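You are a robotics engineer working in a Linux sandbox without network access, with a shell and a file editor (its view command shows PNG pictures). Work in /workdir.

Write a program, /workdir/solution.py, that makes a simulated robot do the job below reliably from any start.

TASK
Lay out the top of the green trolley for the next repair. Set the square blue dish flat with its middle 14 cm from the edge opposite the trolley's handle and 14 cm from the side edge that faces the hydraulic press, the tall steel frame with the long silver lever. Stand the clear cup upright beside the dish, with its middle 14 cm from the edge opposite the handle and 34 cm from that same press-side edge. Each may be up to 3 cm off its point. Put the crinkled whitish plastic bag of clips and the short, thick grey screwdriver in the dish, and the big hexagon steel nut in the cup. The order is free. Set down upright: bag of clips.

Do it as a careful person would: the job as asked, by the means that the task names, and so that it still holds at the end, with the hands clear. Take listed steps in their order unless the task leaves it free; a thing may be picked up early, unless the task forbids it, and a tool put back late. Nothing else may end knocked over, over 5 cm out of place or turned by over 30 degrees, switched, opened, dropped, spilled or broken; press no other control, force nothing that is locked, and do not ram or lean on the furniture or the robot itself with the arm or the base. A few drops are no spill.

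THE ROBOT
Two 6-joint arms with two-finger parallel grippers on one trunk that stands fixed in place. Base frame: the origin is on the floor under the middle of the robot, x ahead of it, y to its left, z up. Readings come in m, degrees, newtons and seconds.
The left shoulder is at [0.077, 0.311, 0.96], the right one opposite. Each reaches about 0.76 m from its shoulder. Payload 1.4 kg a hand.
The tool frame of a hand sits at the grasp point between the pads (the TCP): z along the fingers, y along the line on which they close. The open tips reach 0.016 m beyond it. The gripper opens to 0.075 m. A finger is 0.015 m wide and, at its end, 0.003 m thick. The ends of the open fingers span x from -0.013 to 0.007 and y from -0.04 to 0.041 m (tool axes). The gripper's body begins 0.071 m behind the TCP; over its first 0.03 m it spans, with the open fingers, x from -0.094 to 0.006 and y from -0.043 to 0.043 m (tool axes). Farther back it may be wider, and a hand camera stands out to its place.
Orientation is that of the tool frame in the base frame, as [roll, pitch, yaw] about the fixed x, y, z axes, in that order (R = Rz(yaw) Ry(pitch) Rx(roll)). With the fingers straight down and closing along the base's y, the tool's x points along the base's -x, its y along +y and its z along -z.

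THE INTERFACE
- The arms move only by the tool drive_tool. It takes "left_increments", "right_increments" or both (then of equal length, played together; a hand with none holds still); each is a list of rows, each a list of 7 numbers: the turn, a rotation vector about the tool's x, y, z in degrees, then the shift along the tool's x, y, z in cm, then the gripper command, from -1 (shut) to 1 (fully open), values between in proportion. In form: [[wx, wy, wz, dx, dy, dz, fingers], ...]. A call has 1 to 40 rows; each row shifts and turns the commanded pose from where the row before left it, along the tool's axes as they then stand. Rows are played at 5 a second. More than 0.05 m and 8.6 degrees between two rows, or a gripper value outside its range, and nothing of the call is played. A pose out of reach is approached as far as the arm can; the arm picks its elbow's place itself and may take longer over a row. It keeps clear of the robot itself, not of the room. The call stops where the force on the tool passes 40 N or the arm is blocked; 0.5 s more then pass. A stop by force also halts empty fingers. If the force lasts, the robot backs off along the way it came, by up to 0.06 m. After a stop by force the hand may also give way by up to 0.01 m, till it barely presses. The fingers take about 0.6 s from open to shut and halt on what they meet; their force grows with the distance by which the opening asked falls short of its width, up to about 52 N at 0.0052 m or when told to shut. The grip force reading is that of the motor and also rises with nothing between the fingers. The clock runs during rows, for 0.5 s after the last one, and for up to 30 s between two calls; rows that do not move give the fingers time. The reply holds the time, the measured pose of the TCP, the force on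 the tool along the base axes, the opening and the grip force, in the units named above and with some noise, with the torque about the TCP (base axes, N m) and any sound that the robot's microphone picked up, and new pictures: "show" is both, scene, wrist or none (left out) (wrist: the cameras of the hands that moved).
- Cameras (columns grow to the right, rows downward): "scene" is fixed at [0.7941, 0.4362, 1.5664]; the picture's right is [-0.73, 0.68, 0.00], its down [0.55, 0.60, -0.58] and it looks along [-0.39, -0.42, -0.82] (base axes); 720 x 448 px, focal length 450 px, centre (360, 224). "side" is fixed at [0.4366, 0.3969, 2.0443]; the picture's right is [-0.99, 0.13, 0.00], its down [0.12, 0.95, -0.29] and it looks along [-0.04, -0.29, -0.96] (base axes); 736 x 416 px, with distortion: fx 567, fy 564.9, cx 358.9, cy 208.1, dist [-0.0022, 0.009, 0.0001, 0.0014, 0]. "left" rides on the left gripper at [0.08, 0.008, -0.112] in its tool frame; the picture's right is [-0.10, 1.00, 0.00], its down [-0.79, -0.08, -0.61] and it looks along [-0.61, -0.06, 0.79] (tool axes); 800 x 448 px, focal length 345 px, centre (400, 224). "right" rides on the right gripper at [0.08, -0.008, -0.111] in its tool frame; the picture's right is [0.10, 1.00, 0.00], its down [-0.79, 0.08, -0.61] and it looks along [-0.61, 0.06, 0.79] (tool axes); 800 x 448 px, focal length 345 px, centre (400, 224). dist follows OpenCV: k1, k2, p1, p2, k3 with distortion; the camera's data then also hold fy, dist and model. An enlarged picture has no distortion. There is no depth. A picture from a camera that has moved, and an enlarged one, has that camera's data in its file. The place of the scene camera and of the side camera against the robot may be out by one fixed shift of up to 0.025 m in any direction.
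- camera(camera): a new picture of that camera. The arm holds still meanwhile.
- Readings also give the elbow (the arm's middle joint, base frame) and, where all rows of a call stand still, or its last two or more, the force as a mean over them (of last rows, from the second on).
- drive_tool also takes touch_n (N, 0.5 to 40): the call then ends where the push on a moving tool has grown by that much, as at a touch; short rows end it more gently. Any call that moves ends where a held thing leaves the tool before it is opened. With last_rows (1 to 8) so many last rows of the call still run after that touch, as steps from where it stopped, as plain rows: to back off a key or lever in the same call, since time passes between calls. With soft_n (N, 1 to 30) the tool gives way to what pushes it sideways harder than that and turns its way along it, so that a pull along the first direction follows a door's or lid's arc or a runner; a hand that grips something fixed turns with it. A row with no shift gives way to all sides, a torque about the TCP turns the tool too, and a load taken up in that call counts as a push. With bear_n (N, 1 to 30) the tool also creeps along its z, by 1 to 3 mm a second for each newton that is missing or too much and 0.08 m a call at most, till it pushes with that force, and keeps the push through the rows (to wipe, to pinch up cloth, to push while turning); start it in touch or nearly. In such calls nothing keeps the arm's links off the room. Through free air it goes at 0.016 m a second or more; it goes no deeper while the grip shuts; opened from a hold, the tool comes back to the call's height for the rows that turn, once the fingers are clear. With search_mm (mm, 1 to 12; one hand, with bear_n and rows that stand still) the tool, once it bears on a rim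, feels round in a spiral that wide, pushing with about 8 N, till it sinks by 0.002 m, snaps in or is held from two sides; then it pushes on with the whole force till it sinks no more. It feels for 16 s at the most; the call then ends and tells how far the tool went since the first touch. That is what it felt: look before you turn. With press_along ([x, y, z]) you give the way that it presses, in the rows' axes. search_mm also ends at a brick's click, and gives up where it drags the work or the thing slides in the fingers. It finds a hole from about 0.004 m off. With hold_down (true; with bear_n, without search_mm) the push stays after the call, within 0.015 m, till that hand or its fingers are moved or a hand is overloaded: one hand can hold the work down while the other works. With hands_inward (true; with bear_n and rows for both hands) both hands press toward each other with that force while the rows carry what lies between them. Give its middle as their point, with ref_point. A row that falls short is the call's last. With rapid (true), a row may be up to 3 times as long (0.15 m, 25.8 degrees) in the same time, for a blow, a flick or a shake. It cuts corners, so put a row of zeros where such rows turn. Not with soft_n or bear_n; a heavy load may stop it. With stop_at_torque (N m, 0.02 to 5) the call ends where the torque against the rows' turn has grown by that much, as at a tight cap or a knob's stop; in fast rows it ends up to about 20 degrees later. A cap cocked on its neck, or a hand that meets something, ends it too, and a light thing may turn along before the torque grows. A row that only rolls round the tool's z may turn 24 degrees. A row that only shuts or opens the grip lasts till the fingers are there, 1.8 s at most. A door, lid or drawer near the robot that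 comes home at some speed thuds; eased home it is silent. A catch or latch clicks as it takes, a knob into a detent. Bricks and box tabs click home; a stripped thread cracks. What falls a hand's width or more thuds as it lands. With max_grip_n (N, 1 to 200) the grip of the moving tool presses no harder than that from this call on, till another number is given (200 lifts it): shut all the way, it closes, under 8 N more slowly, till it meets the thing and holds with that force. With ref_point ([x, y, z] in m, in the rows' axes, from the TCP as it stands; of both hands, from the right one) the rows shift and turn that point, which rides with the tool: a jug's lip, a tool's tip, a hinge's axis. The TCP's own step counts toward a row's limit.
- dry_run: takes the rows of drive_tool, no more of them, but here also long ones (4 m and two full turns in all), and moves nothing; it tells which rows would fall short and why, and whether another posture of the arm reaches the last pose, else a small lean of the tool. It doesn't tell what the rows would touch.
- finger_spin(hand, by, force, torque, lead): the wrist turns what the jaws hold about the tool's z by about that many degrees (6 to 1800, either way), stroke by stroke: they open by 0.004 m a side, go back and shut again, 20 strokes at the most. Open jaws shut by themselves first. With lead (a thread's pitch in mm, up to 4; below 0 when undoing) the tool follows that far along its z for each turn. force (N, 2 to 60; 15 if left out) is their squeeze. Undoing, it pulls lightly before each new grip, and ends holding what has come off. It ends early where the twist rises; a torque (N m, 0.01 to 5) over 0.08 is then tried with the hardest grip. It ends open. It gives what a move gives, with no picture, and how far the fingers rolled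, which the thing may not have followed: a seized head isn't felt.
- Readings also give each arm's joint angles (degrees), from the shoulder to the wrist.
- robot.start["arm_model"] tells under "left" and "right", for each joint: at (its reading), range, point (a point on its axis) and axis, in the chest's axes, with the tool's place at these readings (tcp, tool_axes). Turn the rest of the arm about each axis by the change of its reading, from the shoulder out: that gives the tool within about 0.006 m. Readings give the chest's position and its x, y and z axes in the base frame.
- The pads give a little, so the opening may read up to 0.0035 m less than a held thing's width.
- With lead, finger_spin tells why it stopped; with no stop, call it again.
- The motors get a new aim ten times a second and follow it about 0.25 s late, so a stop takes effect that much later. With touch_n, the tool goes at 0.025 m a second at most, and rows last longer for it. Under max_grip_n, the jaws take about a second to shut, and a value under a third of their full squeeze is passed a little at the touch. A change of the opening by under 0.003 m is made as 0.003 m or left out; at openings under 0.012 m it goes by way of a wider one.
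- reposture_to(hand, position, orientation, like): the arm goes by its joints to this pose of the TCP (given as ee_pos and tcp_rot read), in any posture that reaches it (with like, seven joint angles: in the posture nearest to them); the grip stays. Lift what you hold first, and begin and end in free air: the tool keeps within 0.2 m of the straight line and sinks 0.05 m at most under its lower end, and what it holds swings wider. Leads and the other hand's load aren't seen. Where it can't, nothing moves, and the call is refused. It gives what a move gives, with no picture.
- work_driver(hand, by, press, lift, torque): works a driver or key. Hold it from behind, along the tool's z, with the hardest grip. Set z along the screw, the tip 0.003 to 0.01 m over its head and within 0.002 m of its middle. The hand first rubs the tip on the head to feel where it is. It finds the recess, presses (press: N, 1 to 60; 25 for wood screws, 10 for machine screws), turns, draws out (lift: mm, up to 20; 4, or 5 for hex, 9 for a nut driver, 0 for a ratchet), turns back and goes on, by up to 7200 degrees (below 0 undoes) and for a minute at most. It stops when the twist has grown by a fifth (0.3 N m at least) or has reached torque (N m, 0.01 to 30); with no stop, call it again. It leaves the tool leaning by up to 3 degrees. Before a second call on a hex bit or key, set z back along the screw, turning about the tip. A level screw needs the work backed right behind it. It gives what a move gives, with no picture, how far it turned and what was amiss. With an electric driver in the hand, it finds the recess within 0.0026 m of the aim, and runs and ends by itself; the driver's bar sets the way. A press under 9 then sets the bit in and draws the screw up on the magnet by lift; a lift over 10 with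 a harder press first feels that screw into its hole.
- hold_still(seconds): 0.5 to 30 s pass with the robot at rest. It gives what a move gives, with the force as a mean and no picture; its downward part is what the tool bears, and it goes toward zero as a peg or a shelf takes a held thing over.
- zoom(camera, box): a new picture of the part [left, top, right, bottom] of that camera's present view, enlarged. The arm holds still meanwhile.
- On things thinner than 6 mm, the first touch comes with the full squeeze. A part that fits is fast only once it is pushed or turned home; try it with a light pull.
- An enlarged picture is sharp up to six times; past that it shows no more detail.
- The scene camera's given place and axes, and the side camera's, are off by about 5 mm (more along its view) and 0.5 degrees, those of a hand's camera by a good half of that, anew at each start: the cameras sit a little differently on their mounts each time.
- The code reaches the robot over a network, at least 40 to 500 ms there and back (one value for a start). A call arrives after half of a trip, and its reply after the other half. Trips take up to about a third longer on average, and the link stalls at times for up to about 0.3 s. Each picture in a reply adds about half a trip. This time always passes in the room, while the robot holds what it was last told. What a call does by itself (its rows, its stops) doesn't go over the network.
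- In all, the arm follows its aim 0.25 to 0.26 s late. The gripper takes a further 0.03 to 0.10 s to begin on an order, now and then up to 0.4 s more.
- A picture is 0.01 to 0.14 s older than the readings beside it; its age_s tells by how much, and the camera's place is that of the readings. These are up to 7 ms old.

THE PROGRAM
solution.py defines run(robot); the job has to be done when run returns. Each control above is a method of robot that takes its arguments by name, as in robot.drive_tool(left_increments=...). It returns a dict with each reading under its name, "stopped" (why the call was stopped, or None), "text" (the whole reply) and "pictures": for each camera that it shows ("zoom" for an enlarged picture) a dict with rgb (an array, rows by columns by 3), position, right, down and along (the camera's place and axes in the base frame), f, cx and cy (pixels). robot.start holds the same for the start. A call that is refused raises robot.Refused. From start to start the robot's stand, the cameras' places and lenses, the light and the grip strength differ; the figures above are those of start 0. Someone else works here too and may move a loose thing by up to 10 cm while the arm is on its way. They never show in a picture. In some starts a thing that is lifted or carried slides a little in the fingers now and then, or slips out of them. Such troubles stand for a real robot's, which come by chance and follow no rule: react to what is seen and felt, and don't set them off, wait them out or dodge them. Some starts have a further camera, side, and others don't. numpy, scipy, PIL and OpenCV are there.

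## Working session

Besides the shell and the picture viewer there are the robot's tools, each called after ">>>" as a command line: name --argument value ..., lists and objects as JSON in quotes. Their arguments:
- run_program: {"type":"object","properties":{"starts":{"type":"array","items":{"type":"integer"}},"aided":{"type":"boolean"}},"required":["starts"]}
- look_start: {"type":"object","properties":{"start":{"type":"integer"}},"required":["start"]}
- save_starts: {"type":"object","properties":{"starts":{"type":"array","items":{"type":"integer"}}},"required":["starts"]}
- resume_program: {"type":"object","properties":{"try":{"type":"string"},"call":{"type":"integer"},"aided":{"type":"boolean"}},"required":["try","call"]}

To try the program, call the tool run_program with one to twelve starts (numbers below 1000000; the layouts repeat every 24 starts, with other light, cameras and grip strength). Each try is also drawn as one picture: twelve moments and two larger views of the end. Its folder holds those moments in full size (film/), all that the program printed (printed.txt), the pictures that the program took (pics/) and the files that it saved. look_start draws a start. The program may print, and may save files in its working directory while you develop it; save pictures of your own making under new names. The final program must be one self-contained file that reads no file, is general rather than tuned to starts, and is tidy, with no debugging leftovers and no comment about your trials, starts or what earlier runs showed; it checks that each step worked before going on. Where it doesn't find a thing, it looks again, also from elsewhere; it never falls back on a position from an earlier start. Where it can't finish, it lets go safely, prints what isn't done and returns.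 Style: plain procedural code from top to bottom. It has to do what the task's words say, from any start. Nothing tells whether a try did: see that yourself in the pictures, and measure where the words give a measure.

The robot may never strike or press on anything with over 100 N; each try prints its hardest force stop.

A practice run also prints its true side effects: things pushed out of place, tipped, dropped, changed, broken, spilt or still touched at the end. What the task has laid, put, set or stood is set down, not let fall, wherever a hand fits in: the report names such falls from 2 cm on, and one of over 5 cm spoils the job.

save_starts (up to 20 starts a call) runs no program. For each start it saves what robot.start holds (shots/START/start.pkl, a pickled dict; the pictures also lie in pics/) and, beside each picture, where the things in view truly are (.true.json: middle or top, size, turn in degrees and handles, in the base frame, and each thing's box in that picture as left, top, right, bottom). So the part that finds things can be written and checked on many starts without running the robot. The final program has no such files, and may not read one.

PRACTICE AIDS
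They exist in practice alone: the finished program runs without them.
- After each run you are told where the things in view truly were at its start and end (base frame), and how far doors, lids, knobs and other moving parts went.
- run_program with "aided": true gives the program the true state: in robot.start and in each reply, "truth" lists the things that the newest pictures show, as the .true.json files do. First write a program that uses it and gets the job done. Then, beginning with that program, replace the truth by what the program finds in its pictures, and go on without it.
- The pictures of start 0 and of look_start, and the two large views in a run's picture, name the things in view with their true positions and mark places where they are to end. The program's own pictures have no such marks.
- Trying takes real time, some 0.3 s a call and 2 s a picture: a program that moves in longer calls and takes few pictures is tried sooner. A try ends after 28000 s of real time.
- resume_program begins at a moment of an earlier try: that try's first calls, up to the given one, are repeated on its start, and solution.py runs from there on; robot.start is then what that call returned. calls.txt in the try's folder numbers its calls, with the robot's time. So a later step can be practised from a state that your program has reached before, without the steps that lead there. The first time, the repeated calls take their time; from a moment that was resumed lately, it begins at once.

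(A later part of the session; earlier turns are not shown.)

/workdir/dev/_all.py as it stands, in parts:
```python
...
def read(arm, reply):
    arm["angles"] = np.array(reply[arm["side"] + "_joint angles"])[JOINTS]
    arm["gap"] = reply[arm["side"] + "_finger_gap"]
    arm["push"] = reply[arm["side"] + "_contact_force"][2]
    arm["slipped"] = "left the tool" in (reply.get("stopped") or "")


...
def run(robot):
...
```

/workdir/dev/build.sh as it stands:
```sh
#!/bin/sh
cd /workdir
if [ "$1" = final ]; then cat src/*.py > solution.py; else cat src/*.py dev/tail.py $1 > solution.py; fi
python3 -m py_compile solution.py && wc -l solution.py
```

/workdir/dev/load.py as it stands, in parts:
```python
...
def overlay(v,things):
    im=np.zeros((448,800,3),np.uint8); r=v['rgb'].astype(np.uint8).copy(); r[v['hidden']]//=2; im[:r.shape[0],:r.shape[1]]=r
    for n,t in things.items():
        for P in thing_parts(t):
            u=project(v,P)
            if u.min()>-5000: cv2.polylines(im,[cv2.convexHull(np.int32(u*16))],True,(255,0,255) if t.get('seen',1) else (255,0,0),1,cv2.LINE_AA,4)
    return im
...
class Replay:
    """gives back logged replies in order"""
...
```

>>> run_program --starts '[300,301,302,303,304,305,306,307,308,309,310,311]'

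```text
start 300: the program ran to its end; ended at 652 s after 300 calls; force stops 0; side effects: none; picture: runs/029_start300/film.png
truly, at the start (base frame, m): weight tray middle [0.65, 0.12, 0.737], turned 0.0 degrees; tool trolley top tray top [0.565, -0.015, 0.725], turned 0.0 degrees; bag of clips middle [0.499, -0.151, 0.778], turned 90.0 degrees; weight tray top [0.65, 0.12, 0.728], turned 0.0 degrees; mixing cup middle [0.6, -0.08, 0.775], turned 0.0 degrees; nut middle [0.39, -0.15, 0.738], turned 0.0 degrees; stubby screwdriver middle [0.482, -0.228, 0.743], turned 4.0 degrees
truly, at the end (base frame, m): weight tray middle [0.463, 0.11, 0.737], turned 0.0 degrees; tool trolley top tray top [0.565, -0.015, 0.725], turned 0.0 degrees; bag of clips middle [0.463, 0.158, 0.782], turned 87.0 degrees; weight tray top [0.463, 0.11, 0.728], turned 0.0 degrees; mixing cup middle [0.456, -0.086, 0.775], turned -5.0 degrees; nut middle [0.456, -0.078, 0.743], turned -75.0 degrees; stubby screwdriver middle [0.462, 0.062, 0.747], turned 0.0 degrees
truly, parts that move: hydraulic press pump lever turns from 0 (shut) to 20 (open) degrees: -0 at the start, -0 to -0 on the way, -0 at the end; hydraulic press release knob turns from 0 (shut) to 90 (open) degrees: 0 at the start, 0 to 0 on the way, 0 at the end

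start 301: the program ran to its end; ended at 291 s after 182 calls; force stops 0; side effects: none; picture: runs/029_start301/film.png
truly, at the start (base frame, m): weight tray middle [0.6, 0.12, 0.737], turned 0.0 degrees; tool trolley top tray top [0.515, -0.015, 0.725], turned 0.0 degrees; bag of clips middle [0.449, -0.151, 0.778], turned 90.0 degrees; weight tray top [0.6, 0.12, 0.728], turned 0.0 degrees; mixing cup middle [0.55, -0.08, 0.775], turned 0.0 degrees; nut middle [0.34, -0.15, 0.738], turned 0.0 degrees; stubby screwdriver middle [0.432, -0.228, 0.743], turned 4.0 degrees; hydraulic press pump lever middle [0.656, 0.302, 0.87], turned to -0.0 degrees (shut 0.0, open 20.0); open carton middle [0.645, -0.225, 0.792], turned 2.0 degrees
truly, at the end (base frame, m): weight tray middle [0.414, 0.104, 0.737], turned 0.0 degrees; tool trolley top tray top [0.515, -0.015, 0.725], turned 0.0 degrees; bag of clips middle [0.418, 0.157, 0.782], turned 87.0 degrees; weight tray top [0.414, 0.104, 0.728], turned 0.0 degrees; mixing cup middle [0.409, -0.09, 0.775], turned -7.0 degrees; nut middle [0.417, -0.083, 0.742], turned -1.0 degrees; stubby screwdriver middle [0.417, 0.063, 0.747], turned 0.0 degrees; hydraulic press pump lever middle [0.656, 0.302, 0.87], turned to -0.0 degrees (shut 0.0, open 20.0)
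truly, parts that move: hydraulic press pump lever turns from 0 (shut) to 20 (open) degrees: -0 at the start, -0 to -0 on the way, -0 at the end; hydraulic press release knob turns from 0 (shut) to 90 (open) degrees: 0 at the start, 0 to 0 on the way, 0 at the end

start 302: the program ran to its end; ended at 307 s after 183 calls; force stops 0; side effects: none; picture: runs/029_start302/film.png
truly, at the start (base frame, m): weight tray middle [0.65, 0.12, 0.737], turned 0.0 degrees; tool trolley top tray top [0.565, -0.015, 0.725], turned 0.0 degrees; bag of clips middle [0.499, -0.151, 0.778], turned 90.0 degrees; weight tray top [0.65, 0.12, 0.728], turned 0.0 degrees; mixing cup middle [0.6, -0.08, 0.775], turned 0.0 degrees; nut middle [0.39, -0.15, 0.738], turned 0.0 degrees; stubby screwdriver middle [0.482, -0.228, 0.743], turned 4.0 degrees
truly, at the end (base frame, m): weight tray middle [0.458, 0.11, 0.737], turned -1.0 degrees; tool trolley top tray top [0.565, -0.015, 0.725], turned 0.0 degrees; bag of clips middle [0.462, 0.168, 0.782], turned 89.0 degrees; weight tray top [0.458, 0.11, 0.728], turned -1.0 degrees; mixing cup middle [0.459, -0.085, 0.775], turned -3.0 degrees; nut middle [0.474, -0.092, 0.742], turned 12.0 degrees; stubby screwdriver middle [0.459, 0.069, 0.747], turned 0.0 degrees
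truly, parts that move: hydraulic press pump lever turns from 0 (shut) to 20 (open) degrees: -0 at the start, -0 to -0 on the way, -0 at the end; hydraulic press release knob turns from 0 (shut) to 90 (open) degrees: 0 at the start, 0 to 0 on the way, 0 at the end

start 303: the program ran to its end; ended at 439 s after 207 calls; force stops 0; side effects: none; picture: runs/029_start303/film.png
truly, at the start (base frame, m): weight tray middle [0.6, 0.12, 0.737], turned 0.0 degrees; tool trolley top tray top [0.515, -0.015, 0.725], turned 0.0 degrees; bag of clips middle [0.449, -0.151, 0.778], turned 90.0 degrees; weight tray top [0.6, 0.12, 0.728], turned 0.0 degrees; mixing cup middle [0.55, -0.08, 0.775], turned 0.0 degrees; nut middle [0.34, -0.15, 0.738], turned 0.0 degrees; stubby screwdriver middle [0.432, -0.228, 0.743], turned 4.0 degrees; hydraulic press pump lever middle [0.656, 0.302, 0.87], turned to -0.0 degrees (shut 0.0, open 20.0); open carton middle [0.645, -0.225, 0.792], turned 2.0 degrees; worn brake pad middle [0.645, -0.229, 0.751], turned 2.0 degrees
truly, at the end (base frame, m): weight tray middle [0.411, 0.108, 0.737], turned -1.0 degrees; tool trolley top tray top [0.515, -0.015, 0.725], turned 0.0 degrees; bag of clips middle [0.413, 0.163, 0.782], turned 88.0 degrees; weight tray top [0.411, 0.108, 0.728], turned -1.0 degrees; mixing cup middle [0.408, -0.087, 0.775], turned -2.0 degrees; nut middle [0.396, -0.076, 0.742], turned 5.0 degrees; stubby screwdriver middle [0.412, 0.066, 0.747], turned 1.0 degrees; hydraulic press pump lever middle [0.656, 0.302, 0.87], turned to -0.0 degrees (shut 0.0, open 20.0)
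truly, parts that move: hydraulic press pump lever turns from 0 (shut) to 20 (open) degrees: -0 at the start, -0 to -0 on the way, -0 at the end; hydraulic press release knob turns from 0 (shut) to 90 (open) degrees: 0 at the start, 0 to 0 on the way, 0 at the end

start 304: the program ran to its end; ended at 311 s after 184 calls; force stops 0; side effects: none; picture: runs/029_start304/film.png
truly, at the start (base frame, m): weight tray middle [0.6, 0.12, 0.737], turned 0.0 degrees; tool trolley top tray top [0.515, -0.015, 0.725], turned 0.0 degrees; bag of clips middle [0.449, -0.151, 0.778], turned 90.0 degrees; weight tray top [0.6, 0.12, 0.728], turned 0.0 degrees; mixing cup middle [0.55, -0.08, 0.775], turned 0.0 degrees; nut middle [0.34, -0.15, 0.738], turned 0.0 degrees; stubby screwdriver middle [0.432, -0.228, 0.743], turned 4.0 degrees; hydraulic press pump lever middle [0.656, 0.302, 0.87], turned to -0.0 degrees (shut 0.0, open 20.0); open carton middle [0.645, -0.225, 0.792], turned 2.0 degrees; worn brake pad middle [0.645, -0.229, 0.751], turned 2.0 degrees
truly, at the end (base frame, m): weight tray middle [0.412, 0.109, 0.737], turned 0.0 degrees; tool trolley top tray top [0.515, -0.015, 0.725], turned 0.0 degrees; bag of clips middle [0.411, 0.161, 0.782], turned 87.0 degrees; weight tray top [0.412, 0.109, 0.728], turned 0.0 degrees; mixing cup middle [0.41, -0.088, 0.775], turned -1.0 degrees; nut middle [0.413, -0.101, 0.743], turned -3.0 degrees; stubby screwdriver middle [0.41, 0.06, 0.747], turned 0.0 degrees; hydraulic press pump lever middle [0.656, 0.302, 0.87], turned to -0.0 degrees (shut 0.0, open 20.0)
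truly, parts that move: hydraulic press pump lever turns from 0 (shut) to 20 (open) degrees: -0 at the start, -0 to -0 on the way, -0 at the end; hydraulic press release knob turns from 0 (shut) to 90 (open) degrees: 0 at the start, 0 to 0 on the way, 0 at the end

start 305: the program ran to its end; ended at 323 s after 191 calls; force stops 0; side effects: none; picture: runs/029_start305/film.png
truly, at the start (base frame, m): weight tray middle [0.6, 0.12, 0.737], turned 0.0 degrees; tool trolley top tray top [0.515, -0.015, 0.725], turned 0.0 degrees; bag of clips middle [0.449, -0.151, 0.778], turned 90.0 degrees; weight tray top [0.6, 0.12, 0.728], turned 0.0 degrees; mixing cup middle [0.55, -0.08, 0.775], turned 0.0 degrees; nut middle [0.34, -0.15, 0.738], turned 0.0 degrees; stubby screwdriver middle [0.432, -0.228, 0.743], turned 4.0 degrees; hydraulic press pump lever middle [0.656, 0.302, 0.87], turned to -0.0 degrees (shut 0.0, open 20.0); open carton middle [0.645, -0.225, 0.792], turned 2.0 degrees
truly, at the end (base frame, m): weight tray middle [0.414, 0.101, 0.737], turned 0.0 degrees; tool trolley top tray top [0.515, -0.015, 0.725], turned 0.0 degrees; bag of clips middle [0.416, 0.156, 0.782], turned 88.0 degrees; weight tray top [0.414, 0.101, 0.728], turned 0.0 degrees; mixing cup middle [0.411, -0.086, 0.775], turned 0.0 degrees; nut middle [0.413, -0.085, 0.742], turned -2.0 degrees; stubby screwdriver middle [0.413, 0.058, 0.747], turned 0.0 degrees; hydraulic press pump lever middle [0.656, 0.302, 0.87], turned to -0.0 degrees (shut 0.0, open 20.0)
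truly, parts that move: hydraulic press pump lever turns from 0 (shut) to 20 (open) degrees: -0 at the start, -0 to -0 on the way, -0 at the end; hydraulic press release knob turns from 0 (shut) to 90 (open) degrees: 0 at the start, 0 to 0 on the way, 0 at the end

start 306: the program ran to its end; ended at 298 s after 168 calls; force stops 0; side effects: none; picture: runs/029_start306/film.png
truly, at the start (base frame, m): weight tray middle [0.6, 0.12, 0.737], turned 0.0 degrees; tool trolley top tray top [0.515, -0.015, 0.725], turned 0.0 degrees; bag of clips middle [0.449, -0.151, 0.778], turned 90.0 degrees; weight tray top [0.6, 0.12, 0.728], turned 0.0 degrees; mixing cup middle [0.55, -0.08, 0.775], turned 0.0 degrees; nut middle [0.34, -0.15, 0.738], turned 0.0 degrees; stubby screwdriver middle [0.432, -0.228, 0.743], turned 4.0 degrees; hydraulic press pump lever middle [0.656, 0.302, 0.87], turned to -0.0 degrees (shut 0.0, open 20.0); open carton middle [0.645, -0.225, 0.792], turned 2.0 degrees
truly, at the end (base frame, m): weight tray middle [0.412, 0.111, 0.737], turned 0.0 degrees; tool trolley top tray top [0.515, -0.015, 0.725], turned 0.0 degrees; bag of clips middle [0.41, 0.164, 0.782], turned 88.0 degrees; weight tray top [0.412, 0.111, 0.728], turned 0.0 degrees; mixing cup middle [0.405, -0.091, 0.775], turned -5.0 degrees; nut middle [0.393, -0.098, 0.742], turned -9.0 degrees; stubby screwdriver middle [0.41, 0.068, 0.747], turned 1.0 degrees; hydraulic press pump lever middle [0.656, 0.302, 0.87], turned to -0.0 degrees (shut 0.0, open 20.0)
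truly, parts that move: hydraulic press pump lever turns from 0 (shut) to 20 (open) degrees: -0 at the start, -0 to -0 on the way, -0 at the end; hydraulic press release knob turns from 0 (shut) to 90 (open) degrees: 0 at the start, 0 to 0 on the way, 0 at the end

start 307: the program ran to its end; ended at 288 s after 175 calls; force stops 0; side effects: none; picture: runs/029_start307/film.png
truly, at the start (base frame, m): weight tray middle [0.6, 0.12, 0.737], turned 0.0 degrees; tool trolley top tray top [0.515, -0.015, 0.725], turned 0.0 degrees; bag of clips middle [0.449, -0.151, 0.778], turned 90.0 degrees; weight tray top [0.6, 0.12, 0.728], turned 0.0 degrees; mixing cup middle [0.55, -0.08, 0.775], turned 0.0 degrees; nut middle [0.34, -0.15, 0.738], turned 0.0 degrees; stubby screwdriver middle [0.432, -0.228, 0.743], turned 4.0 degrees; hydraulic press pump lever middle [0.656, 0.302, 0.87], turned to -0.0 degrees (shut 0.0, open 20.0); open carton middle [0.645, -0.225, 0.792], turned 2.0 degrees; worn brake pad middle [0.645, -0.229, 0.751], turned 2.0 degrees
truly, at the end (base frame, m): weight tray middle [0.412, 0.11, 0.737], turned -1.0 degrees; tool trolley top tray top [0.515, -0.015, 0.725], turned 0.0 degrees; bag of clips middle [0.415, 0.164, 0.782], turned 87.0 degrees; weight tray top [0.412, 0.11, 0.728], turned -1.0 degrees; mixing cup middle [0.412, -0.088, 0.775], turned 1.0 degrees; nut middle [0.424, -0.091, 0.743], turned 26.0 degrees; stubby screwdriver middle [0.408, 0.068, 0.747], turned 1.0 degrees; hydraulic press pump lever middle [0.656, 0.302, 0.87], turned to -0.0 degrees (shut 0.0, open 20.0)
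truly, parts that move: hydraulic press pump lever turns from 0 (shut) to 20 (open) degrees: -0 at the start, -0 to -0 on the way, -0 at the end; hydraulic press release knob turns from 0 (shut) to 90 (open) degrees: 0 at the start, 0 to 0 on the way, 0 at the end

start 308: the program ran to its end; ended at 294 s after 169 calls; force stops 0; side effects: none; picture: runs/029_start308/film.png
truly, at the start (base frame, m): weight tray middle [0.6, 0.12, 0.737], turned 0.0 degrees; tool trolley top tray top [0.515, -0.015, 0.725], turned 0.0 degrees; bag of clips middle [0.449, -0.151, 0.778], turned 90.0 degrees; weight tray top [0.6, 0.12, 0.728], turned 0.0 degrees; mixing cup middle [0.55, -0.08, 0.775], turned 0.0 degrees; nut middle [0.34, -0.15, 0.738], turned 0.0 degrees; stubby screwdriver middle [0.432, -0.228, 0.743], turned 4.0 degrees; hydraulic press pump lever middle [0.656, 0.302, 0.87], turned to -0.0 degrees (shut 0.0, open 20.0); open carton middle [0.645, -0.225, 0.792], turned 2.0 degrees; worn brake pad middle [0.645, -0.229, 0.751], turned 2.0 degrees
truly, at the end (base frame, m): weight tray middle [0.41, 0.107, 0.737], turned -1.0 degrees; tool trolley top tray top [0.515, -0.015, 0.725], turned 0.0 degrees; bag of clips middle [0.412, 0.16, 0.782], turned 87.0 degrees; weight tray top [0.41, 0.107, 0.728], turned -1.0 degrees; mixing cup middle [0.411, -0.086, 0.775], turned 0.0 degrees; nut middle [0.424, -0.077, 0.742], turned -5.0 degrees; stubby screwdriver middle [0.412, 0.064, 0.747], turned 0.0 degrees; hydraulic press pump lever middle [0.656, 0.302, 0.87], turned to -0.0 degrees (shut 0.0, open 20.0)
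truly, parts that move: hydraulic press pump lever turns from 0 (shut) to 20 (open) degrees: -0 at the start, -0 to -0 on the way, -0 at the end; hydraulic press release knob turns from 0 (shut) to 90 (open) degrees: 0 at the start, 0 to 0 on the way, 0 at the end

start 309: the program ran to its end; ended at 366 s after 205 calls; force stops 0; side effects: none; picture: runs/029_start309/film.png
truly, at the start (base frame, m): weight tray middle [0.6, 0.12, 0.737], turned 0.0 degrees; tool trolley top tray top [0.515, -0.015, 0.725], turned 0.0 degrees; bag of clips middle [0.449, -0.151, 0.778], turned 90.0 degrees; weight tray top [0.6, 0.12, 0.728], turned 0.0 degrees; mixing cup middle [0.55, -0.08, 0.775], turned 0.0 degrees; nut middle [0.34, -0.15, 0.738], turned 0.0 degrees; stubby screwdriver middle [0.432, -0.228, 0.743], turned 4.0 degrees; hydraulic press pump lever middle [0.656, 0.302, 0.87], turned to -0.0 degrees (shut 0.0, open 20.0); open carton middle [0.645, -0.225, 0.792], turned 2.0 degrees
truly, at the end (base frame, m): weight tray middle [0.414, 0.111, 0.737], turned 0.0 degrees; tool trolley top tray top [0.515, -0.015, 0.725], turned 0.0 degrees; bag of clips middle [0.416, 0.165, 0.782], turned 88.0 degrees; weight tray top [0.414, 0.111, 0.728], turned 0.0 degrees; mixing cup middle [0.408, -0.091, 0.775], turned -7.0 degrees; nut middle [0.418, -0.084, 0.742], turned -1.0 degrees; stubby screwdriver middle [0.412, 0.069, 0.747], turned 1.0 degrees; hydraulic press pump lever middle [0.656, 0.302, 0.87], turned to -0.0 degrees (shut 0.0, open 20.0)
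truly, parts that move: hydraulic press pump lever turns from 0 (shut) to 20 (open) degrees: -0 at the start, -0 to -0 on the way, -0 at the end; hydraulic press release knob turns from 0 (shut) to 90 (open) degrees: 0 at the start, 0 to 0 on the way, 0 at the end

start 310: the program ran to its end; ended at 353 s after 188 calls; force stops 0; side effects: none; picture: runs/029_start310/film.png
truly, at the start (base frame, m): weight tray middle [0.6, 0.12, 0.737], turned 0.0 degrees; tool trolley top tray top [0.515, -0.015, 0.725], turned 0.0 degrees; bag of clips middle [0.449, -0.151, 0.778], turned 90.0 degrees; weight tray top [0.6, 0.12, 0.728], turned 0.0 degrees; mixing cup middle [0.55, -0.08, 0.775], turned 0.0 degrees; nut middle [0.34, -0.15, 0.738], turned 0.0 degrees; stubby screwdriver middle [0.432, -0.228, 0.743], turned 4.0 degrees; hydraulic press pump lever middle [0.656, 0.302, 0.87], turned to -0.0 degrees (shut 0.0, open 20.0); open carton middle [0.645, -0.225, 0.792], turned 2.0 degrees; worn brake pad middle [0.645, -0.229, 0.751], turned 2.0 degrees
truly, at the end (base frame, m): weight tray middle [0.407, 0.108, 0.737], turned 0.0 degrees; tool trolley top tray top [0.515, -0.015, 0.725], turned 0.0 degrees; bag of clips middle [0.405, 0.164, 0.782], turned 89.0 degrees; weight tray top [0.407, 0.108, 0.728], turned 0.0 degrees; mixing cup middle [0.405, -0.09, 0.775], turned 1.0 degrees; nut middle [0.405, -0.083, 0.742], turned 9.0 degrees; stubby screwdriver middle [0.408, 0.066, 0.747], turned 1.0 degrees; hydraulic press pump lever middle [0.656, 0.302, 0.87], turned to -0.0 degrees (shut 0.0, open 20.0)
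truly, parts that move: hydraulic press pump lever turns from 0 (shut) to 20 (open) degrees: -0 at the start, -0 to -0 on the way, -0 at the end; hydraulic press release knob turns from 0 (shut) to 90 (open) degrees: 0 at the start, 0 to 0 on the way, 0 at the end

start 311: the program ran to its end; ended at 390 s after 213 calls; force stops 0; side effects: none; picture: runs/029_start311/film.png
truly, at the start (base frame, m): weight tray middle [0.6, 0.12, 0.737], turned 0.0 degrees; tool trolley top tray top [0.515, -0.015, 0.725], turned 0.0 degrees; bag of clips middle [0.449, -0.151, 0.778], turned 90.0 degrees; weight tray top [0.6, 0.12, 0.728], turned 0.0 degrees; mixing cup middle [0.55, -0.08, 0.775], turned 0.0 degrees; nut middle [0.34, -0.15, 0.738], turned 0.0 degrees; stubby screwdriver middle [0.432, -0.228, 0.743], turned 4.0 degrees; hydraulic press pump lever middle [0.656, 0.302, 0.87], turned to -0.0 degrees (shut 0.0, open 20.0)
truly, at the end (base frame, m): weight tray middle [0.417, 0.108, 0.737], turned 0.0 degrees; tool trolley top tray top [0.515, -0.015, 0.725], turned 0.0 degrees; bag of clips middle [0.411, 0.164, 0.782], turned 90.0 degrees; weight tray top [0.417, 0.108, 0.728], turned 0.0 degrees; mixing cup middle [0.414, -0.085, 0.775], turned -1.0 degrees; nut middle [0.416, -0.081, 0.742], turned -6.0 degrees; stubby screwdriver middle [0.416, 0.066, 0.747], turned 0.0 degrees; hydraulic press pump lever middle [0.656, 0.302, 0.87], turned to -0.0 degrees (shut 0.0, open 20.0)
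truly, parts that move: hydraulic press pump lever turns from 0 (shut) to 20 (open) degrees: -0 at the start, -0 to -0 on the way, -0 at the end; hydraulic press release knob turns from 0 (shut) to 90 (open) degrees: 0 at the start, 0 to 0 on the way, 0 at the end
```

```bash
cd /workdir && head -30 runs/029_start300/calls.txt | cut -c1-220; for s in 300 301 302 303 304 305 306 307 308 309 310 311; do echo "$s grips $(grep -c max_grip runs/029_start$s/calls.txt) stops $(grep -ci stop runs/029_start$s/calls.txt) printed $(wc -c < runs/029_start$s/printed.txt)"; done
```

```text
1 14.3 s zoom
2 15.7 s zoom
3 20.2 s drive_tool
4 23.1 s drive_tool
5 24.3 s drive_tool
6 25.9 s drive_tool
7 26.8 s zoom
8 27.4 s zoom
9 37.6 s drive_tool
10 38.8 s drive_tool
11 39.6 s zoom
12 40.4 s zoom
13 44.3 s drive_tool
14 45.4 s drive_tool
15 46.3 s zoom
16 46.9 s zoom
17 50.1 s drive_tool
18 52.4 s drive_tool
19 58.5 s drive_tool
20 59.7 s drive_tool
21 61.3 s drive_tool
22 62.2 s zoom
23 63.0 s zoom
24 73.1 s drive_tool
25 74.3 s drive_tool
26 75.2 s zoom
27 75.9 s zoom
28 79.8 s drive_tool
29 80.9 s drive_tool
30 81.8 s zoom
300 grips 0 stops 0 printed 0
301 grips 0 stops 0 printed 0
302 grips 0 stops 0 printed 0
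303 grips 0 stops 0 printed 0
304 grips 0 stops 0 printed 0
305 grips 0 stops 0 printed 0
306 grips 0 stops 0 printed 0
307 grips 0 stops 0 printed 0
308 grips 0 stops 0 printed 0
309 grips 0 stops 0 printed 0
310 grips 0 stops 0 printed 0
311 grips 0 stops 0 printed 0
```

View /workdir/runs/029_start300/film.png

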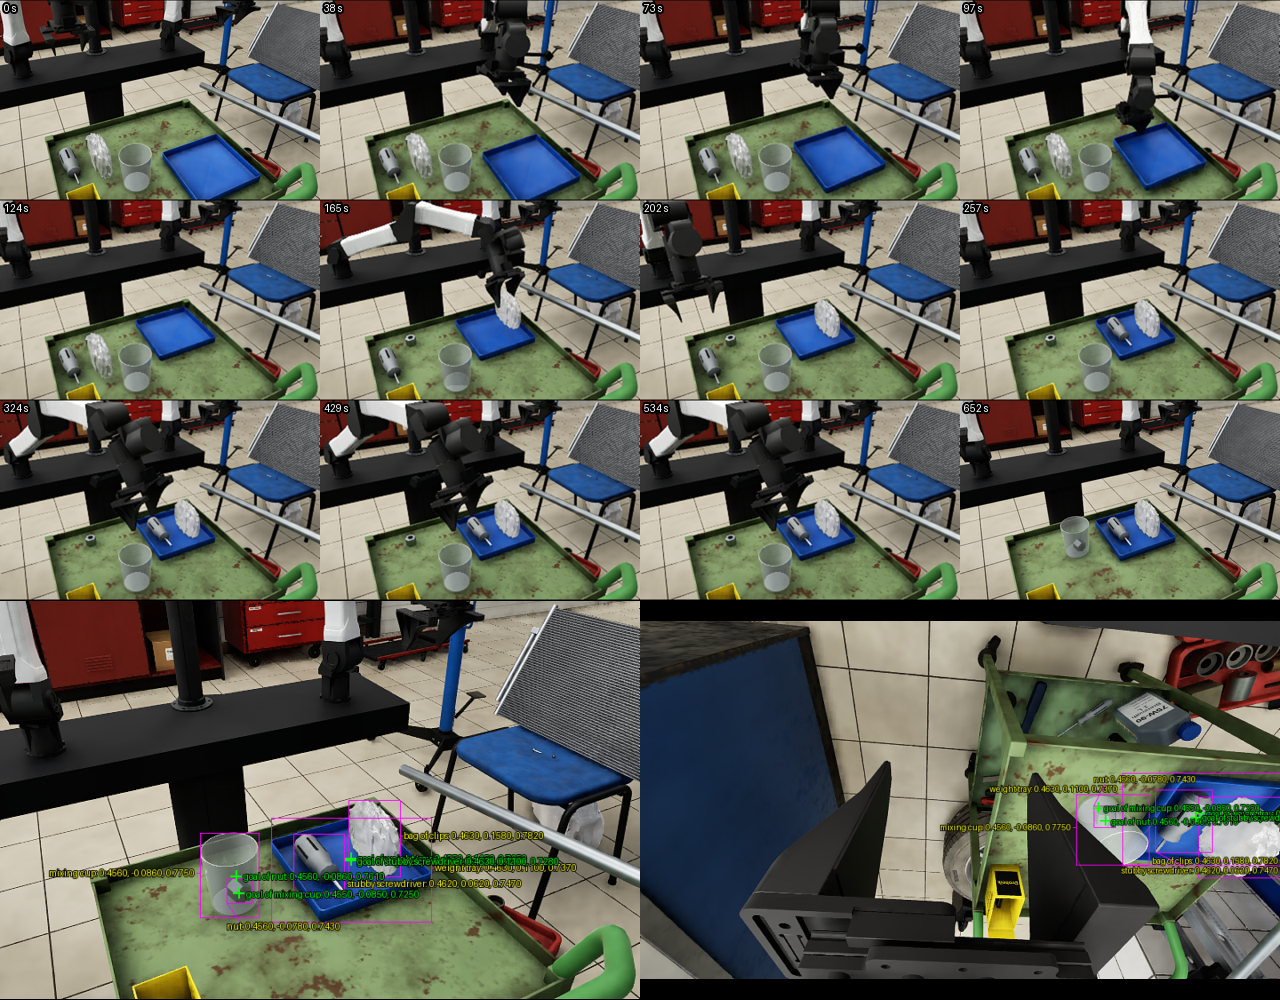

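```bash
cd /workdir && sh dev/build.sh
```

```text
1483 solution.py
```

>>> run_program --starts '[300,303,309,311]' --aided true

```text
start 300: the program ran to its end; ended at 375 s after 183 calls; force stops 0; side effects: none; picture: runs/030_start300/film.png
truly, at the start (base frame, m): weight tray middle [0.65, 0.12, 0.737], turned 0.0 degrees; tool trolley top tray top [0.565, -0.015, 0.725], turned 0.0 degrees; bag of clips middle [0.499, -0.151, 0.778], turned 90.0 degrees; weight tray top [0.65, 0.12, 0.728], turned 0.0 degrees; mixing cup middle [0.6, -0.08, 0.775], turned 0.0 degrees; nut middle [0.39, -0.15, 0.738], turned 0.0 degrees; stubby screwdriver middle [0.482, -0.228, 0.743], turned 4.0 degrees
truly, at the end (base frame, m): weight tray middle [0.461, 0.113, 0.737], turned 0.0 degrees; tool trolley top tray top [0.565, -0.015, 0.725], turned 0.0 degrees; bag of clips middle [0.46, 0.163, 0.782], turned 87.0 degrees; weight tray top [0.461, 0.113, 0.728], turned 0.0 degrees; mixing cup middle [0.459, -0.089, 0.775], turned -5.0 degrees; nut middle [0.473, -0.097, 0.742], turned 30.0 degrees; stubby screwdriver middle [0.459, 0.066, 0.747], turned 1.0 degrees
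truly, parts that move: hydraulic press pump lever turns from 0 (shut) to 20 (open) degrees: -0 at the start, -0 to -0 on the way, -0 at the end; hydraulic press release knob turns from 0 (shut) to 90 (open) degrees: 0 at the start, 0 to 0 on the way, 0 at the end
calls 184 real 690

start 303: the program ran to its end; ended at 504 s after 235 calls; force stops 0; side effects: none; picture: runs/030_start303/film.png
truly, at the start (base frame, m): weight tray middle [0.6, 0.12, 0.737], turned 0.0 degrees; tool trolley top tray top [0.515, -0.015, 0.725], turned 0.0 degrees; bag of clips middle [0.449, -0.151, 0.778], turned 90.0 degrees; weight tray top [0.6, 0.12, 0.728], turned 0.0 degrees; mixing cup middle [0.55, -0.08, 0.775], turned 0.0 degrees; nut middle [0.34, -0.15, 0.738], turned 0.0 degrees; stubby screwdriver middle [0.432, -0.228, 0.743], turned 4.0 degrees; hydraulic press pump lever middle [0.656, 0.302, 0.87], turned to -0.0 degrees (shut 0.0, open 20.0); open carton middle [0.645, -0.225, 0.792], turned 2.0 degrees; worn brake pad middle [0.645, -0.229, 0.751], turned 2.0 degrees
truly, at the end (base frame, m): weight tray middle [0.411, 0.108, 0.737], turned 0.0 degrees; tool trolley top tray top [0.515, -0.015, 0.725], turned 0.0 degrees; bag of clips middle [0.412, 0.16, 0.782], turned 89.0 degrees; weight tray top [0.411, 0.108, 0.728], turned 0.0 degrees; mixing cup middle [0.407, -0.09, 0.775], turned -2.0 degrees; nut middle [0.417, -0.079, 0.742], turned -11.0 degrees; stubby screwdriver middle [0.413, 0.067, 0.747], turned 0.0 degrees; hydraulic press pump lever middle [0.656, 0.302, 0.87], turned to -0.0 degrees (shut 0.0, open 20.0)
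truly, parts that move: hydraulic press pump lever turns from 0 (shut) to 20 (open) degrees: -0 at the start, -0 to -0 on the way, -0 at the end; hydraulic press release knob turns from 0 (shut) to 90 (open) degrees: 0 at the start, 0 to 0 on the way, 0 at the end
calls 236 real 901

start 309: the program ran to its end; ended at 338 s after 185 calls; force stops 0; side effects: none; picture: runs/030_start309/film.png
truly, at the start (base frame, m): weight tray middle [0.6, 0.12, 0.737], turned 0.0 degrees; tool trolley top tray top [0.515, -0.015, 0.725], turned 0.0 degrees; bag of clips middle [0.449, -0.151, 0.778], turned 90.0 degrees; weight tray top [0.6, 0.12, 0.728], turned 0.0 degrees; mixing cup middle [0.55, -0.08, 0.775], turned 0.0 degrees; nut middle [0.34, -0.15, 0.738], turned 0.0 degrees; stubby screwdriver middle [0.432, -0.228, 0.743], turned 4.0 degrees; hydraulic press pump lever middle [0.656, 0.302, 0.87], turned to -0.0 degrees (shut 0.0, open 20.0); open carton middle [0.645, -0.225, 0.792], turned 2.0 degrees
truly, at the end (base frame, m): weight tray middle [0.41, 0.108, 0.737], turned 0.0 degrees; tool trolley top tray top [0.515, -0.015, 0.725], turned 0.0 degrees; bag of clips middle [0.413, 0.163, 0.782], turned 87.0 degrees; weight tray top [0.41, 0.108, 0.728], turned 0.0 degrees; mixing cup middle [0.408, -0.089, 0.775], turned 0.0 degrees; nut middle [0.407, -0.085, 0.742], turned 10.0 degrees; stubby screwdriver middle [0.408, 0.066, 0.747], turned 0.0 degrees; hydraulic press pump lever middle [0.656, 0.302, 0.87], turned to -0.0 degrees (shut 0.0, open 20.0)
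truly, parts that move: hydraulic press pump lever turns from 0 (shut) to 20 (open) degrees: -0 at the start, -0 to -0 on the way, -0 at the end; hydraulic press release knob turns from 0 (shut) to 90 (open) degrees: 0 at the start, 0 to 0 on the way, 0 at the end
calls 186 real 633

start 311: the program ran to its end; ended at 363 s after 199 calls; force stops 0; side effects: none; picture: runs/030_start311/film.png
truly, at the start (base frame, m): weight tray middle [0.6, 0.12, 0.737], turned 0.0 degrees; tool trolley top tray top [0.515, -0.015, 0.725], turned 0.0 degrees; bag of clips middle [0.449, -0.151, 0.778], turned 90.0 degrees; weight tray top [0.6, 0.12, 0.728], turned 0.0 degrees; mixing cup middle [0.55, -0.08, 0.775], turned 0.0 degrees; nut middle [0.34, -0.15, 0.738], turned 0.0 degrees; stubby screwdriver middle [0.432, -0.228, 0.743], turned 4.0 degrees; hydraulic press pump lever middle [0.656, 0.302, 0.87], turned to -0.0 degrees (shut 0.0, open 20.0)
truly, at the end (base frame, m): weight tray middle [0.409, 0.106, 0.737], turned -1.0 degrees; tool trolley top tray top [0.515, -0.015, 0.725], turned 0.0 degrees; bag of clips middle [0.405, 0.163, 0.782], turned 88.0 degrees; weight tray top [0.409, 0.106, 0.728], turned -1.0 degrees; mixing cup middle [0.407, -0.087, 0.775], turned -3.0 degrees; nut middle [0.417, -0.082, 0.742], turned 3.0 degrees; stubby screwdriver middle [0.407, 0.064, 0.747], turned -1.0 degrees; hydraulic press pump lever middle [0.656, 0.302, 0.87], turned to -0.0 degrees (shut 0.0, open 20.0)
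truly, parts that move: hydraulic press pump lever turns from 0 (shut) to 20 (open) degrees: -0 at the start, -0 to -0 on the way, -0 at the end; hydraulic press release knob turns from 0 (shut) to 90 (open) degrees: 0 at the start, 0 to 0 on the way, 0 at the end
calls 200 real 663
```

```bash
cd /workdir && cp dev/solution_final_v12.py solution.py; for s in 300 303 309 311; do echo "== $s"; grep -E "MOVED|STOPPED|!!|fingers 0 " runs/030_start$s/trace.txt | cut -c1-215; done
```

```text
== 300
[25] fingers 0 {'max_grip_n': 40} -> 0.0027 33.9 [-0.014  0.138  0.027]
[58] fingers 0 {'max_grip_n': 14} -> 0.0467 15.1 [-0.087 -0.135  0.062]
[89] fingers 0 {'max_grip_n': 25} -> 0.0413 21.6 [-0.103 -0.214  0.024]
[113] locate 3 dis[0,2]6/30/44 car[101,-10]23/3/0 cup[-1,0]83/0/139 nut[0,0]0/124/123 bag[0,1]6/75/36 scr[-1,0]0/75/53 MOVED ['carton']
[118] locate 4 dis[0,1]42/50/29/45 car[2,3]16/26/40/4 cup[0,0]38/0/96/138 nut[0,1]124/121/124/122 bag[0,1]19/21/76/36 scr[0,1]19/39/74/50 MOVED ['carton']
[132] fingers 0 {'max_grip_n': 14} -> 0.0051 16.4 [ 0.01  -0.033  0.09 ]
[162] fingers 0 {'max_grip_n': 30} -> 0.0321 26.3 [-0.175 -0.134  0.035]
== 303
[21] fingers 0 {'max_grip_n': 40} -> 0.0027 34.7 [-0.014  0.137  0.021]
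[26]   !! drive_tool stopped in row 11 (left hand): the held thing left the tool; the commanded pose is now the measured one []
[26] drive l t69 [-0.204  0.127  0.039] [-90. -10.  -0.] err [59.4 -7.8 15. ] [-1.8 -3.8 -0. ] F [-0.4, -0.2, 0.2] gap 0.0 STOPPED
[34] locate 4 dis[0,1]32/50/54/63 car[2,-1]18/23/25/29 cup[-1,0]51/4/119/130 nut[-1,1]0/121/127/126 bag[0,2]38/33/60/39 scr[-1,-1]0/34/66/66 MOVED ['dish']
[47] fingers 0 {'max_grip_n': 40} -> 0.0027 35.8 [-0.114  0.129  0.023]
[78] fingers 0 {'max_grip_n': 14} -> 0.0483 14.8 [-0.069 -0.134  0.064]
[79]   !! drive_tool stopped in row 7 (right hand): the held thing left the tool; the commanded pose is now the measured one []
[79] drive r t184 [-0.07  -0.133  0.109] [  2. -40.  -1.] err [2.2 0.1 5.5] [ 0.  -0.8 -0.3] F [1.7, 0.5, -0.7] gap 0.021 STOPPED
[100] fingers 0 {'max_grip_n': 14} -> 0.0483 14.7 [-0.063 -0.132  0.061]
[106]   !! drive_tool stopped in row 5 (right hand): the force on the tool changed by as much as was asked; the commanded pose now lies on the row's line, as far along as the tool got []
[106] drive r t242 [-0.111  0.175  0.083] [  1. -38.  -0.] err [-3.6 -1.  75.1] [-0.5  0.2  0.1] F [-1.2, -4.2, -0.4] gap 0.0483 STOPPED
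[131] fingers 0 {'max_grip_n': 25} -> 0.0414 20.2 [-0.103 -0.214  0.022]
[133]   !! drive_tool stopped in row 7 (right hand): the held thing left the tool; the commanded pose is now the measured one []
[133] drive r t303 [-0.124  0.079  0.067] [  0. -20.   0.] err [   1.  -196.6    2. ] [-0.1 -0.1  2.5] F [-1.6, -0.7, 0.6] gap 0.0036 STOPPED
[141] locate 4 dis[0,0]49/43/48/53 car[2,-1]20/22/25/29 cup[-1,0]57/6/120/141 nut[0,1]2/122/58/10 bag[0,2]46/18/79/56 scr[-1,-1]15/32/69/71 MOVED ['screwdriver']
[154] fingers 0 {'max_grip_n': 25} -> 0.0412 22.9 [-0.113 -0.178  0.023]
[186] fingers 0 {'max_grip_n': 14} -> 0.0044 12.8 [ 0.012 -0.033  0.092]
[215] fingers 0 {'max_grip_n': 30} -> 0.0321 27.8 [-0.182 -0.138  0.034]
== 309
[16] locate 3 dis[1,-1]42/29/53 car[0,3]0/70/2 cup[-1,-1]2/111/0 nut[0,0]0/129/0 bag[1,2]0/71/0 scr[-1,0]0/77/0 MOVED ['dish']
[36] fingers 0 {'max_grip_n': 40} -> 0.0027 35.1 [0.009 0.197 0.022]
[68] fingers 0 {'max_grip_n': 14} -> 0.0483 14.9 [-0.069 -0.13   0.065]
[100] fingers 0 {'max_grip_n': 25} -> 0.0414 20.9 [-0.088 -0.212  0.021]
[134] fingers 0 {'max_grip_n': 14} -> 0.0045 15.1 [ 0.013 -0.032  0.092]
[165] fingers 0 {'max_grip_n': 30} -> 0.0321 26.5 [-0.18  -0.135  0.032]
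== 311
[21] fingers 0 {'max_grip_n': 40} -> 0.0029 34.1 [-0.011  0.137  0.026]
[25]   !! drive_tool stopped in row 7 (left hand): the held thing left the tool; the commanded pose is now the measured one []
[25] drive l t59 [-0.201  0.126  0.044] [-89. -10.   0.] err [110.8   0.9  11.6] [-1.4 -3.5 -0. ] F [-0.7, 0.3, -0.1] gap 0.0 STOPPED
[33] locate 4 dis[0,2]28/46/37/67 car[1,3]10/10/44/33 cup[0,0]33/2/100/130 nut[-1,2]23/124/128/95 bag[0,2]39/35/69/47 scr[0,0]0/30/79/70 MOVED ['dish']
[47] fingers 0 {'max_grip_n': 40} -> 0.0029 34.5 [-0.071  0.135  0.023]
[79] fingers 0 {'max_grip_n': 14} -> 0.0484 14.5 [-0.069 -0.133  0.064]
[113] fingers 0 {'max_grip_n': 25} -> 0.0414 21.5 [-0.087 -0.212  0.022]
[148] fingers 0 {'max_grip_n': 14} -> 0.0048 17.3 [ 0.021 -0.026  0.095]
[179] fingers 0 {'max_grip_n': 30} -> 0.0321 25.8 [-0.18  -0.136  0.03 ]
```

```bash
cd /workdir && grep -h "MOVED" runs/0[12]*/trace.txt | grep -v "026_" | cut -c1-200 | head -30; cat > dev/t_false.py <<'EOF'
exec(open('dev/load.py').read())
import copy
rb=Replay('030_start300'); _l=locate
class Done(Exception): pass
def locate(bench,views,names):
    if rb.i==113:
        before=copy.deepcopy(bench['things']); pickle.dump((before,views),open('/tmp/false300.pkl','wb')); _l(bench,views,names)
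        cv2.imwrite('dev/m1.png',cv2.resize(np.vstack([np.hstack([overlay(v,{'c':T['carton']}) for T in (before,bench['things'])]) for v in views]),None,fx=.8,fy=.8,interpolation=cv2.INTER_AREA)[...,::-1]); print(before['carton'],bench['things']['carton']); raise Done
    return _l(bench,views,names)
try: run(rb)
except Done: pass
EOF
python3 dev/t_false.py
```

```text
[35] locate 3 dis[2,1]50/64/38 car[3,6]0/39/42 cup[0,1]78/116/96 nut[-5,-2]70/13/0 bag[1,2]64/31/69 scr[2,0]79/31/70 MOVED ['nut']
[33] locate 4 dis[0,1]20/40/62/62 car[2,-1]18/20/28/31 cup[0,0]55/6/96/110 nut[2,0]121/124/126/114 bag[0,2]39/34/61/58 scr[0,0]0/27/70/73 MOVED ['nut']
[16] locate 3 dis[0,2]36/59/68 car[0,0]10/25/45 cup[0,0]1/117/101 nut[0,0]2/128/127 bag[1,3]47/48/60 scr[2,0]37/6/66 MOVED ['nut']
[79] locate 4 dis[1,1]27/49/50/65 car[2,4]10/5/66/4 cup[0,0]65/2/99/131 nut?[-1,0]0/95/66 bag[-1,2]40/36/65/70 scr[0,1]0/29/86/78 MOVED ['dish']
[87] locate 3 dis[0,1]34/31/54 car[2,4]12/66/4 cup[0,-1]0/102/139 lying n[-1,0]0/93/66 bag[-1,2]0/64/73 scr[-1,0]0/86/79 MOVED ['dish']
[91] locate 2 dis[-1,3]19/56 car[0,-1]47/35 cup[0,0]9/115 lying n[-3,0]0/82 bag[-1,1]0/67 scr[0,1]58/43 MOVED ['screwdriver']
[103] locate 2 dis[-1,2]22/56 car[2,4]33/34 cup[0,1]16/113 lying n[-2,0]0/79 bag[-1,1]0/67 scr[10,1]54/26 MOVED ['nut']
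[115] locate 2 dis[-1,2]22/56 car[2,4]33/34 cup[0,1]17/114 lying n[-3,1]0/80 bag[-4,1]0/67 scr[10,1]54/26 MOVED ['nut']
[124] locate 2 dis[-1,2]9/56 car[1,-1]47/30 cup[0,0]90/106 lying n[-1,-1]0/80 bag[-3,1]0/66 scr[2,1]14/38 MOVED ['nut']
[136] locate 2 dis[-1,2]21/56 car[2,4]34/32 cup[0,1]16/114 lying n[-2,-1]0/78 bag[-2,1]0/67 scr[9,1]54/25 MOVED ['nut']
[148] locate 2 dis[-1,2]21/56 car[1,4]31/34 cup[0,1]17/114 lying n[-3,1]0/81 bag[-2,1]0/67 scr[9,1]54/26 MOVED ['nut']
[217] locate 2 dis[-1,1]18/53 car[-1,5]0/38 cup[0,0]0/113 lying n[-2,1]98/78 bag[-3,1]3/67 scr[-17,,0]22/56 MOVED ['screwdriver']
[223] locate 3 dis[1,0]47/34/50 car[2,-1]38/21/29 cup[0,0]85/86/119 nut?[-2,1]98/78 bag[-1,1]36/17/67 scr[2,0]42/28/57 MOVED ['screwdriver']
[113] locate 2 dis[1,1]11/42 car[80,-6]23/0 cup[0,0]105/118 lying n[-1,1]0/77 bag[-1,4]17/39 scr[1,2]19/38 MOVED ['carton']
[119] locate 3 dis[0,0]50/43/52 car[4,-2]15/18/14 cup[0,0]54/7/133 nut?[-1,1]0/77 bag[-1,2]41/19/39 scr[1,1]23/51/62 MOVED ['carton']
[122] locate 2 dis[1,1]11/42 car[76,-4]23/0 cup[0,1]96/105 lying n[-1,1]0/77 bag[-1,4]15/41 scr[1,2]13/44 MOVED ['carton']
[156] locate 3 dis[1,0]49/33/57 car[4,-1]30/19/12 cup[1,1]50/119/96 nut?[-1,1]0/77 bag[-1,2]40/18/39 scr[1,1]24/49/58 MOVED ['carton']
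[92] locate 2 dis[-1,2]18/51 car[1,-2]46/41 cup[0,0]10/123 lying n?[0,1]74/90/83 bag[-4,6]0/55 scr[3,2]55/16 MOVED ['screwdriver']
[66] locate 1 car[0,12]40 cup[0,0]99 nut[3,-5]121 bag[2,-3]34 scr?[4,-4]0/47/10 MOVED ['carton']
[81] locate 3 dis[-2,-4]35/50/63 car[4,-1]12/31/34 cup[0,0]32/0/100 nut[3,-4]121/122/120 bag[1,-3]37/16/31 scr[4,-4]1/47/10 MOVED ['carton']
[96] locate 2 dis[-2,-4]17/52 car[0,12]0/40 cup[0,0]0/108 nut[5,-4]0/81 scr[3,-8]0/61 MOVED ['carton']
[111] locate 3 dis[-1,-4]31/52/57 car[4,0]18/30/34 cup[0,0]34/0/108 nut[3,-4]122/121/120 bag[-3,-4]39/47/55 scr[4,-5]24/48/51 MOVED ['carton']
[185] locate 2 dis[-4,-3]23/56 car[5,12]0/44 cup[0,-4]101/74 bag[-3,-2]44/52 scr[-3,-5]7/69 MOVED ['carton']
[203] locate 3 dis[-2,-4]35/41/61 car[4,-1]31/39/36 cup[0,-5]62/51/56 nut?[-9,5]125/1 bag[-3,-4]38/47/56 scr[-3,-5]1/21/68 MOVED ['carton']
[32] locate 4 dis[0,0]26/39/57/71 car[1,0]17/21/28/35 cup[-1,0]89/4/114/125 nut[1,3]54/122/125/122 bag[-1,2]41/35/67/24 scr[0,-1]1/23/68/48 MOVED ['dish']
[29] locate 4 dis[0,1]45/42/50/62 car[1,0]19/17/28/34 cup[-1,0]57/19/114/136 nut[0,2]82/123/127/125 bag[-1,1]34/10/80/58 scr[1,0]6/14/49/37 MOVED ['screwdriver']
[16] locate 3 dis[0,1]37/22/60 car[1,4]7/48/5 cup[-1,0]3/94/123 nut[0,1]0/128/127 bag[0,2]0/64/71 scr[0,0]0/68/83 MOVED ['dish']
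[33] locate 4 dis[2,3]1/29/42/57 car[1,2]11/14/58/37 cup[0,0]31/0/99/131 nut[1,0]122/123/125/114 bag[0,2]38/0/68/55 scr[1,0]3/27/73/81 MOVED ['nut']
[31] locate 4 dis[0,1]17/41/45/77 car[1,3]13/6/43/13 cup[-1,0]55/1/110/121 nut[-1,1]128/126/129/128 bag[-1,2]42/37/76/73 scr[0,1]1/28/76/86 MOVED ['nut']
[19] locate 2 dis[0,0]32/59 car[0,0]13/43 cup[0,0]3/128 nut[0,4]0/82 bag[1,2]5/50 scr[-1,0]0/77 MOVED ['dish']
{'shape': 'carton', 'place': array([  0.132,  -0.207,   0.   , 183.997]), 'marks': array([0.174, 0.248, 0.412, 0.047]), 'seen': np.True_} {'shape': 'carton', 'place': array([  0.231,  -0.22 ,   0.   , 164.502]), 'marks': array([0.233, 0.034, 0.   ]), 'seen': np.True_}
```

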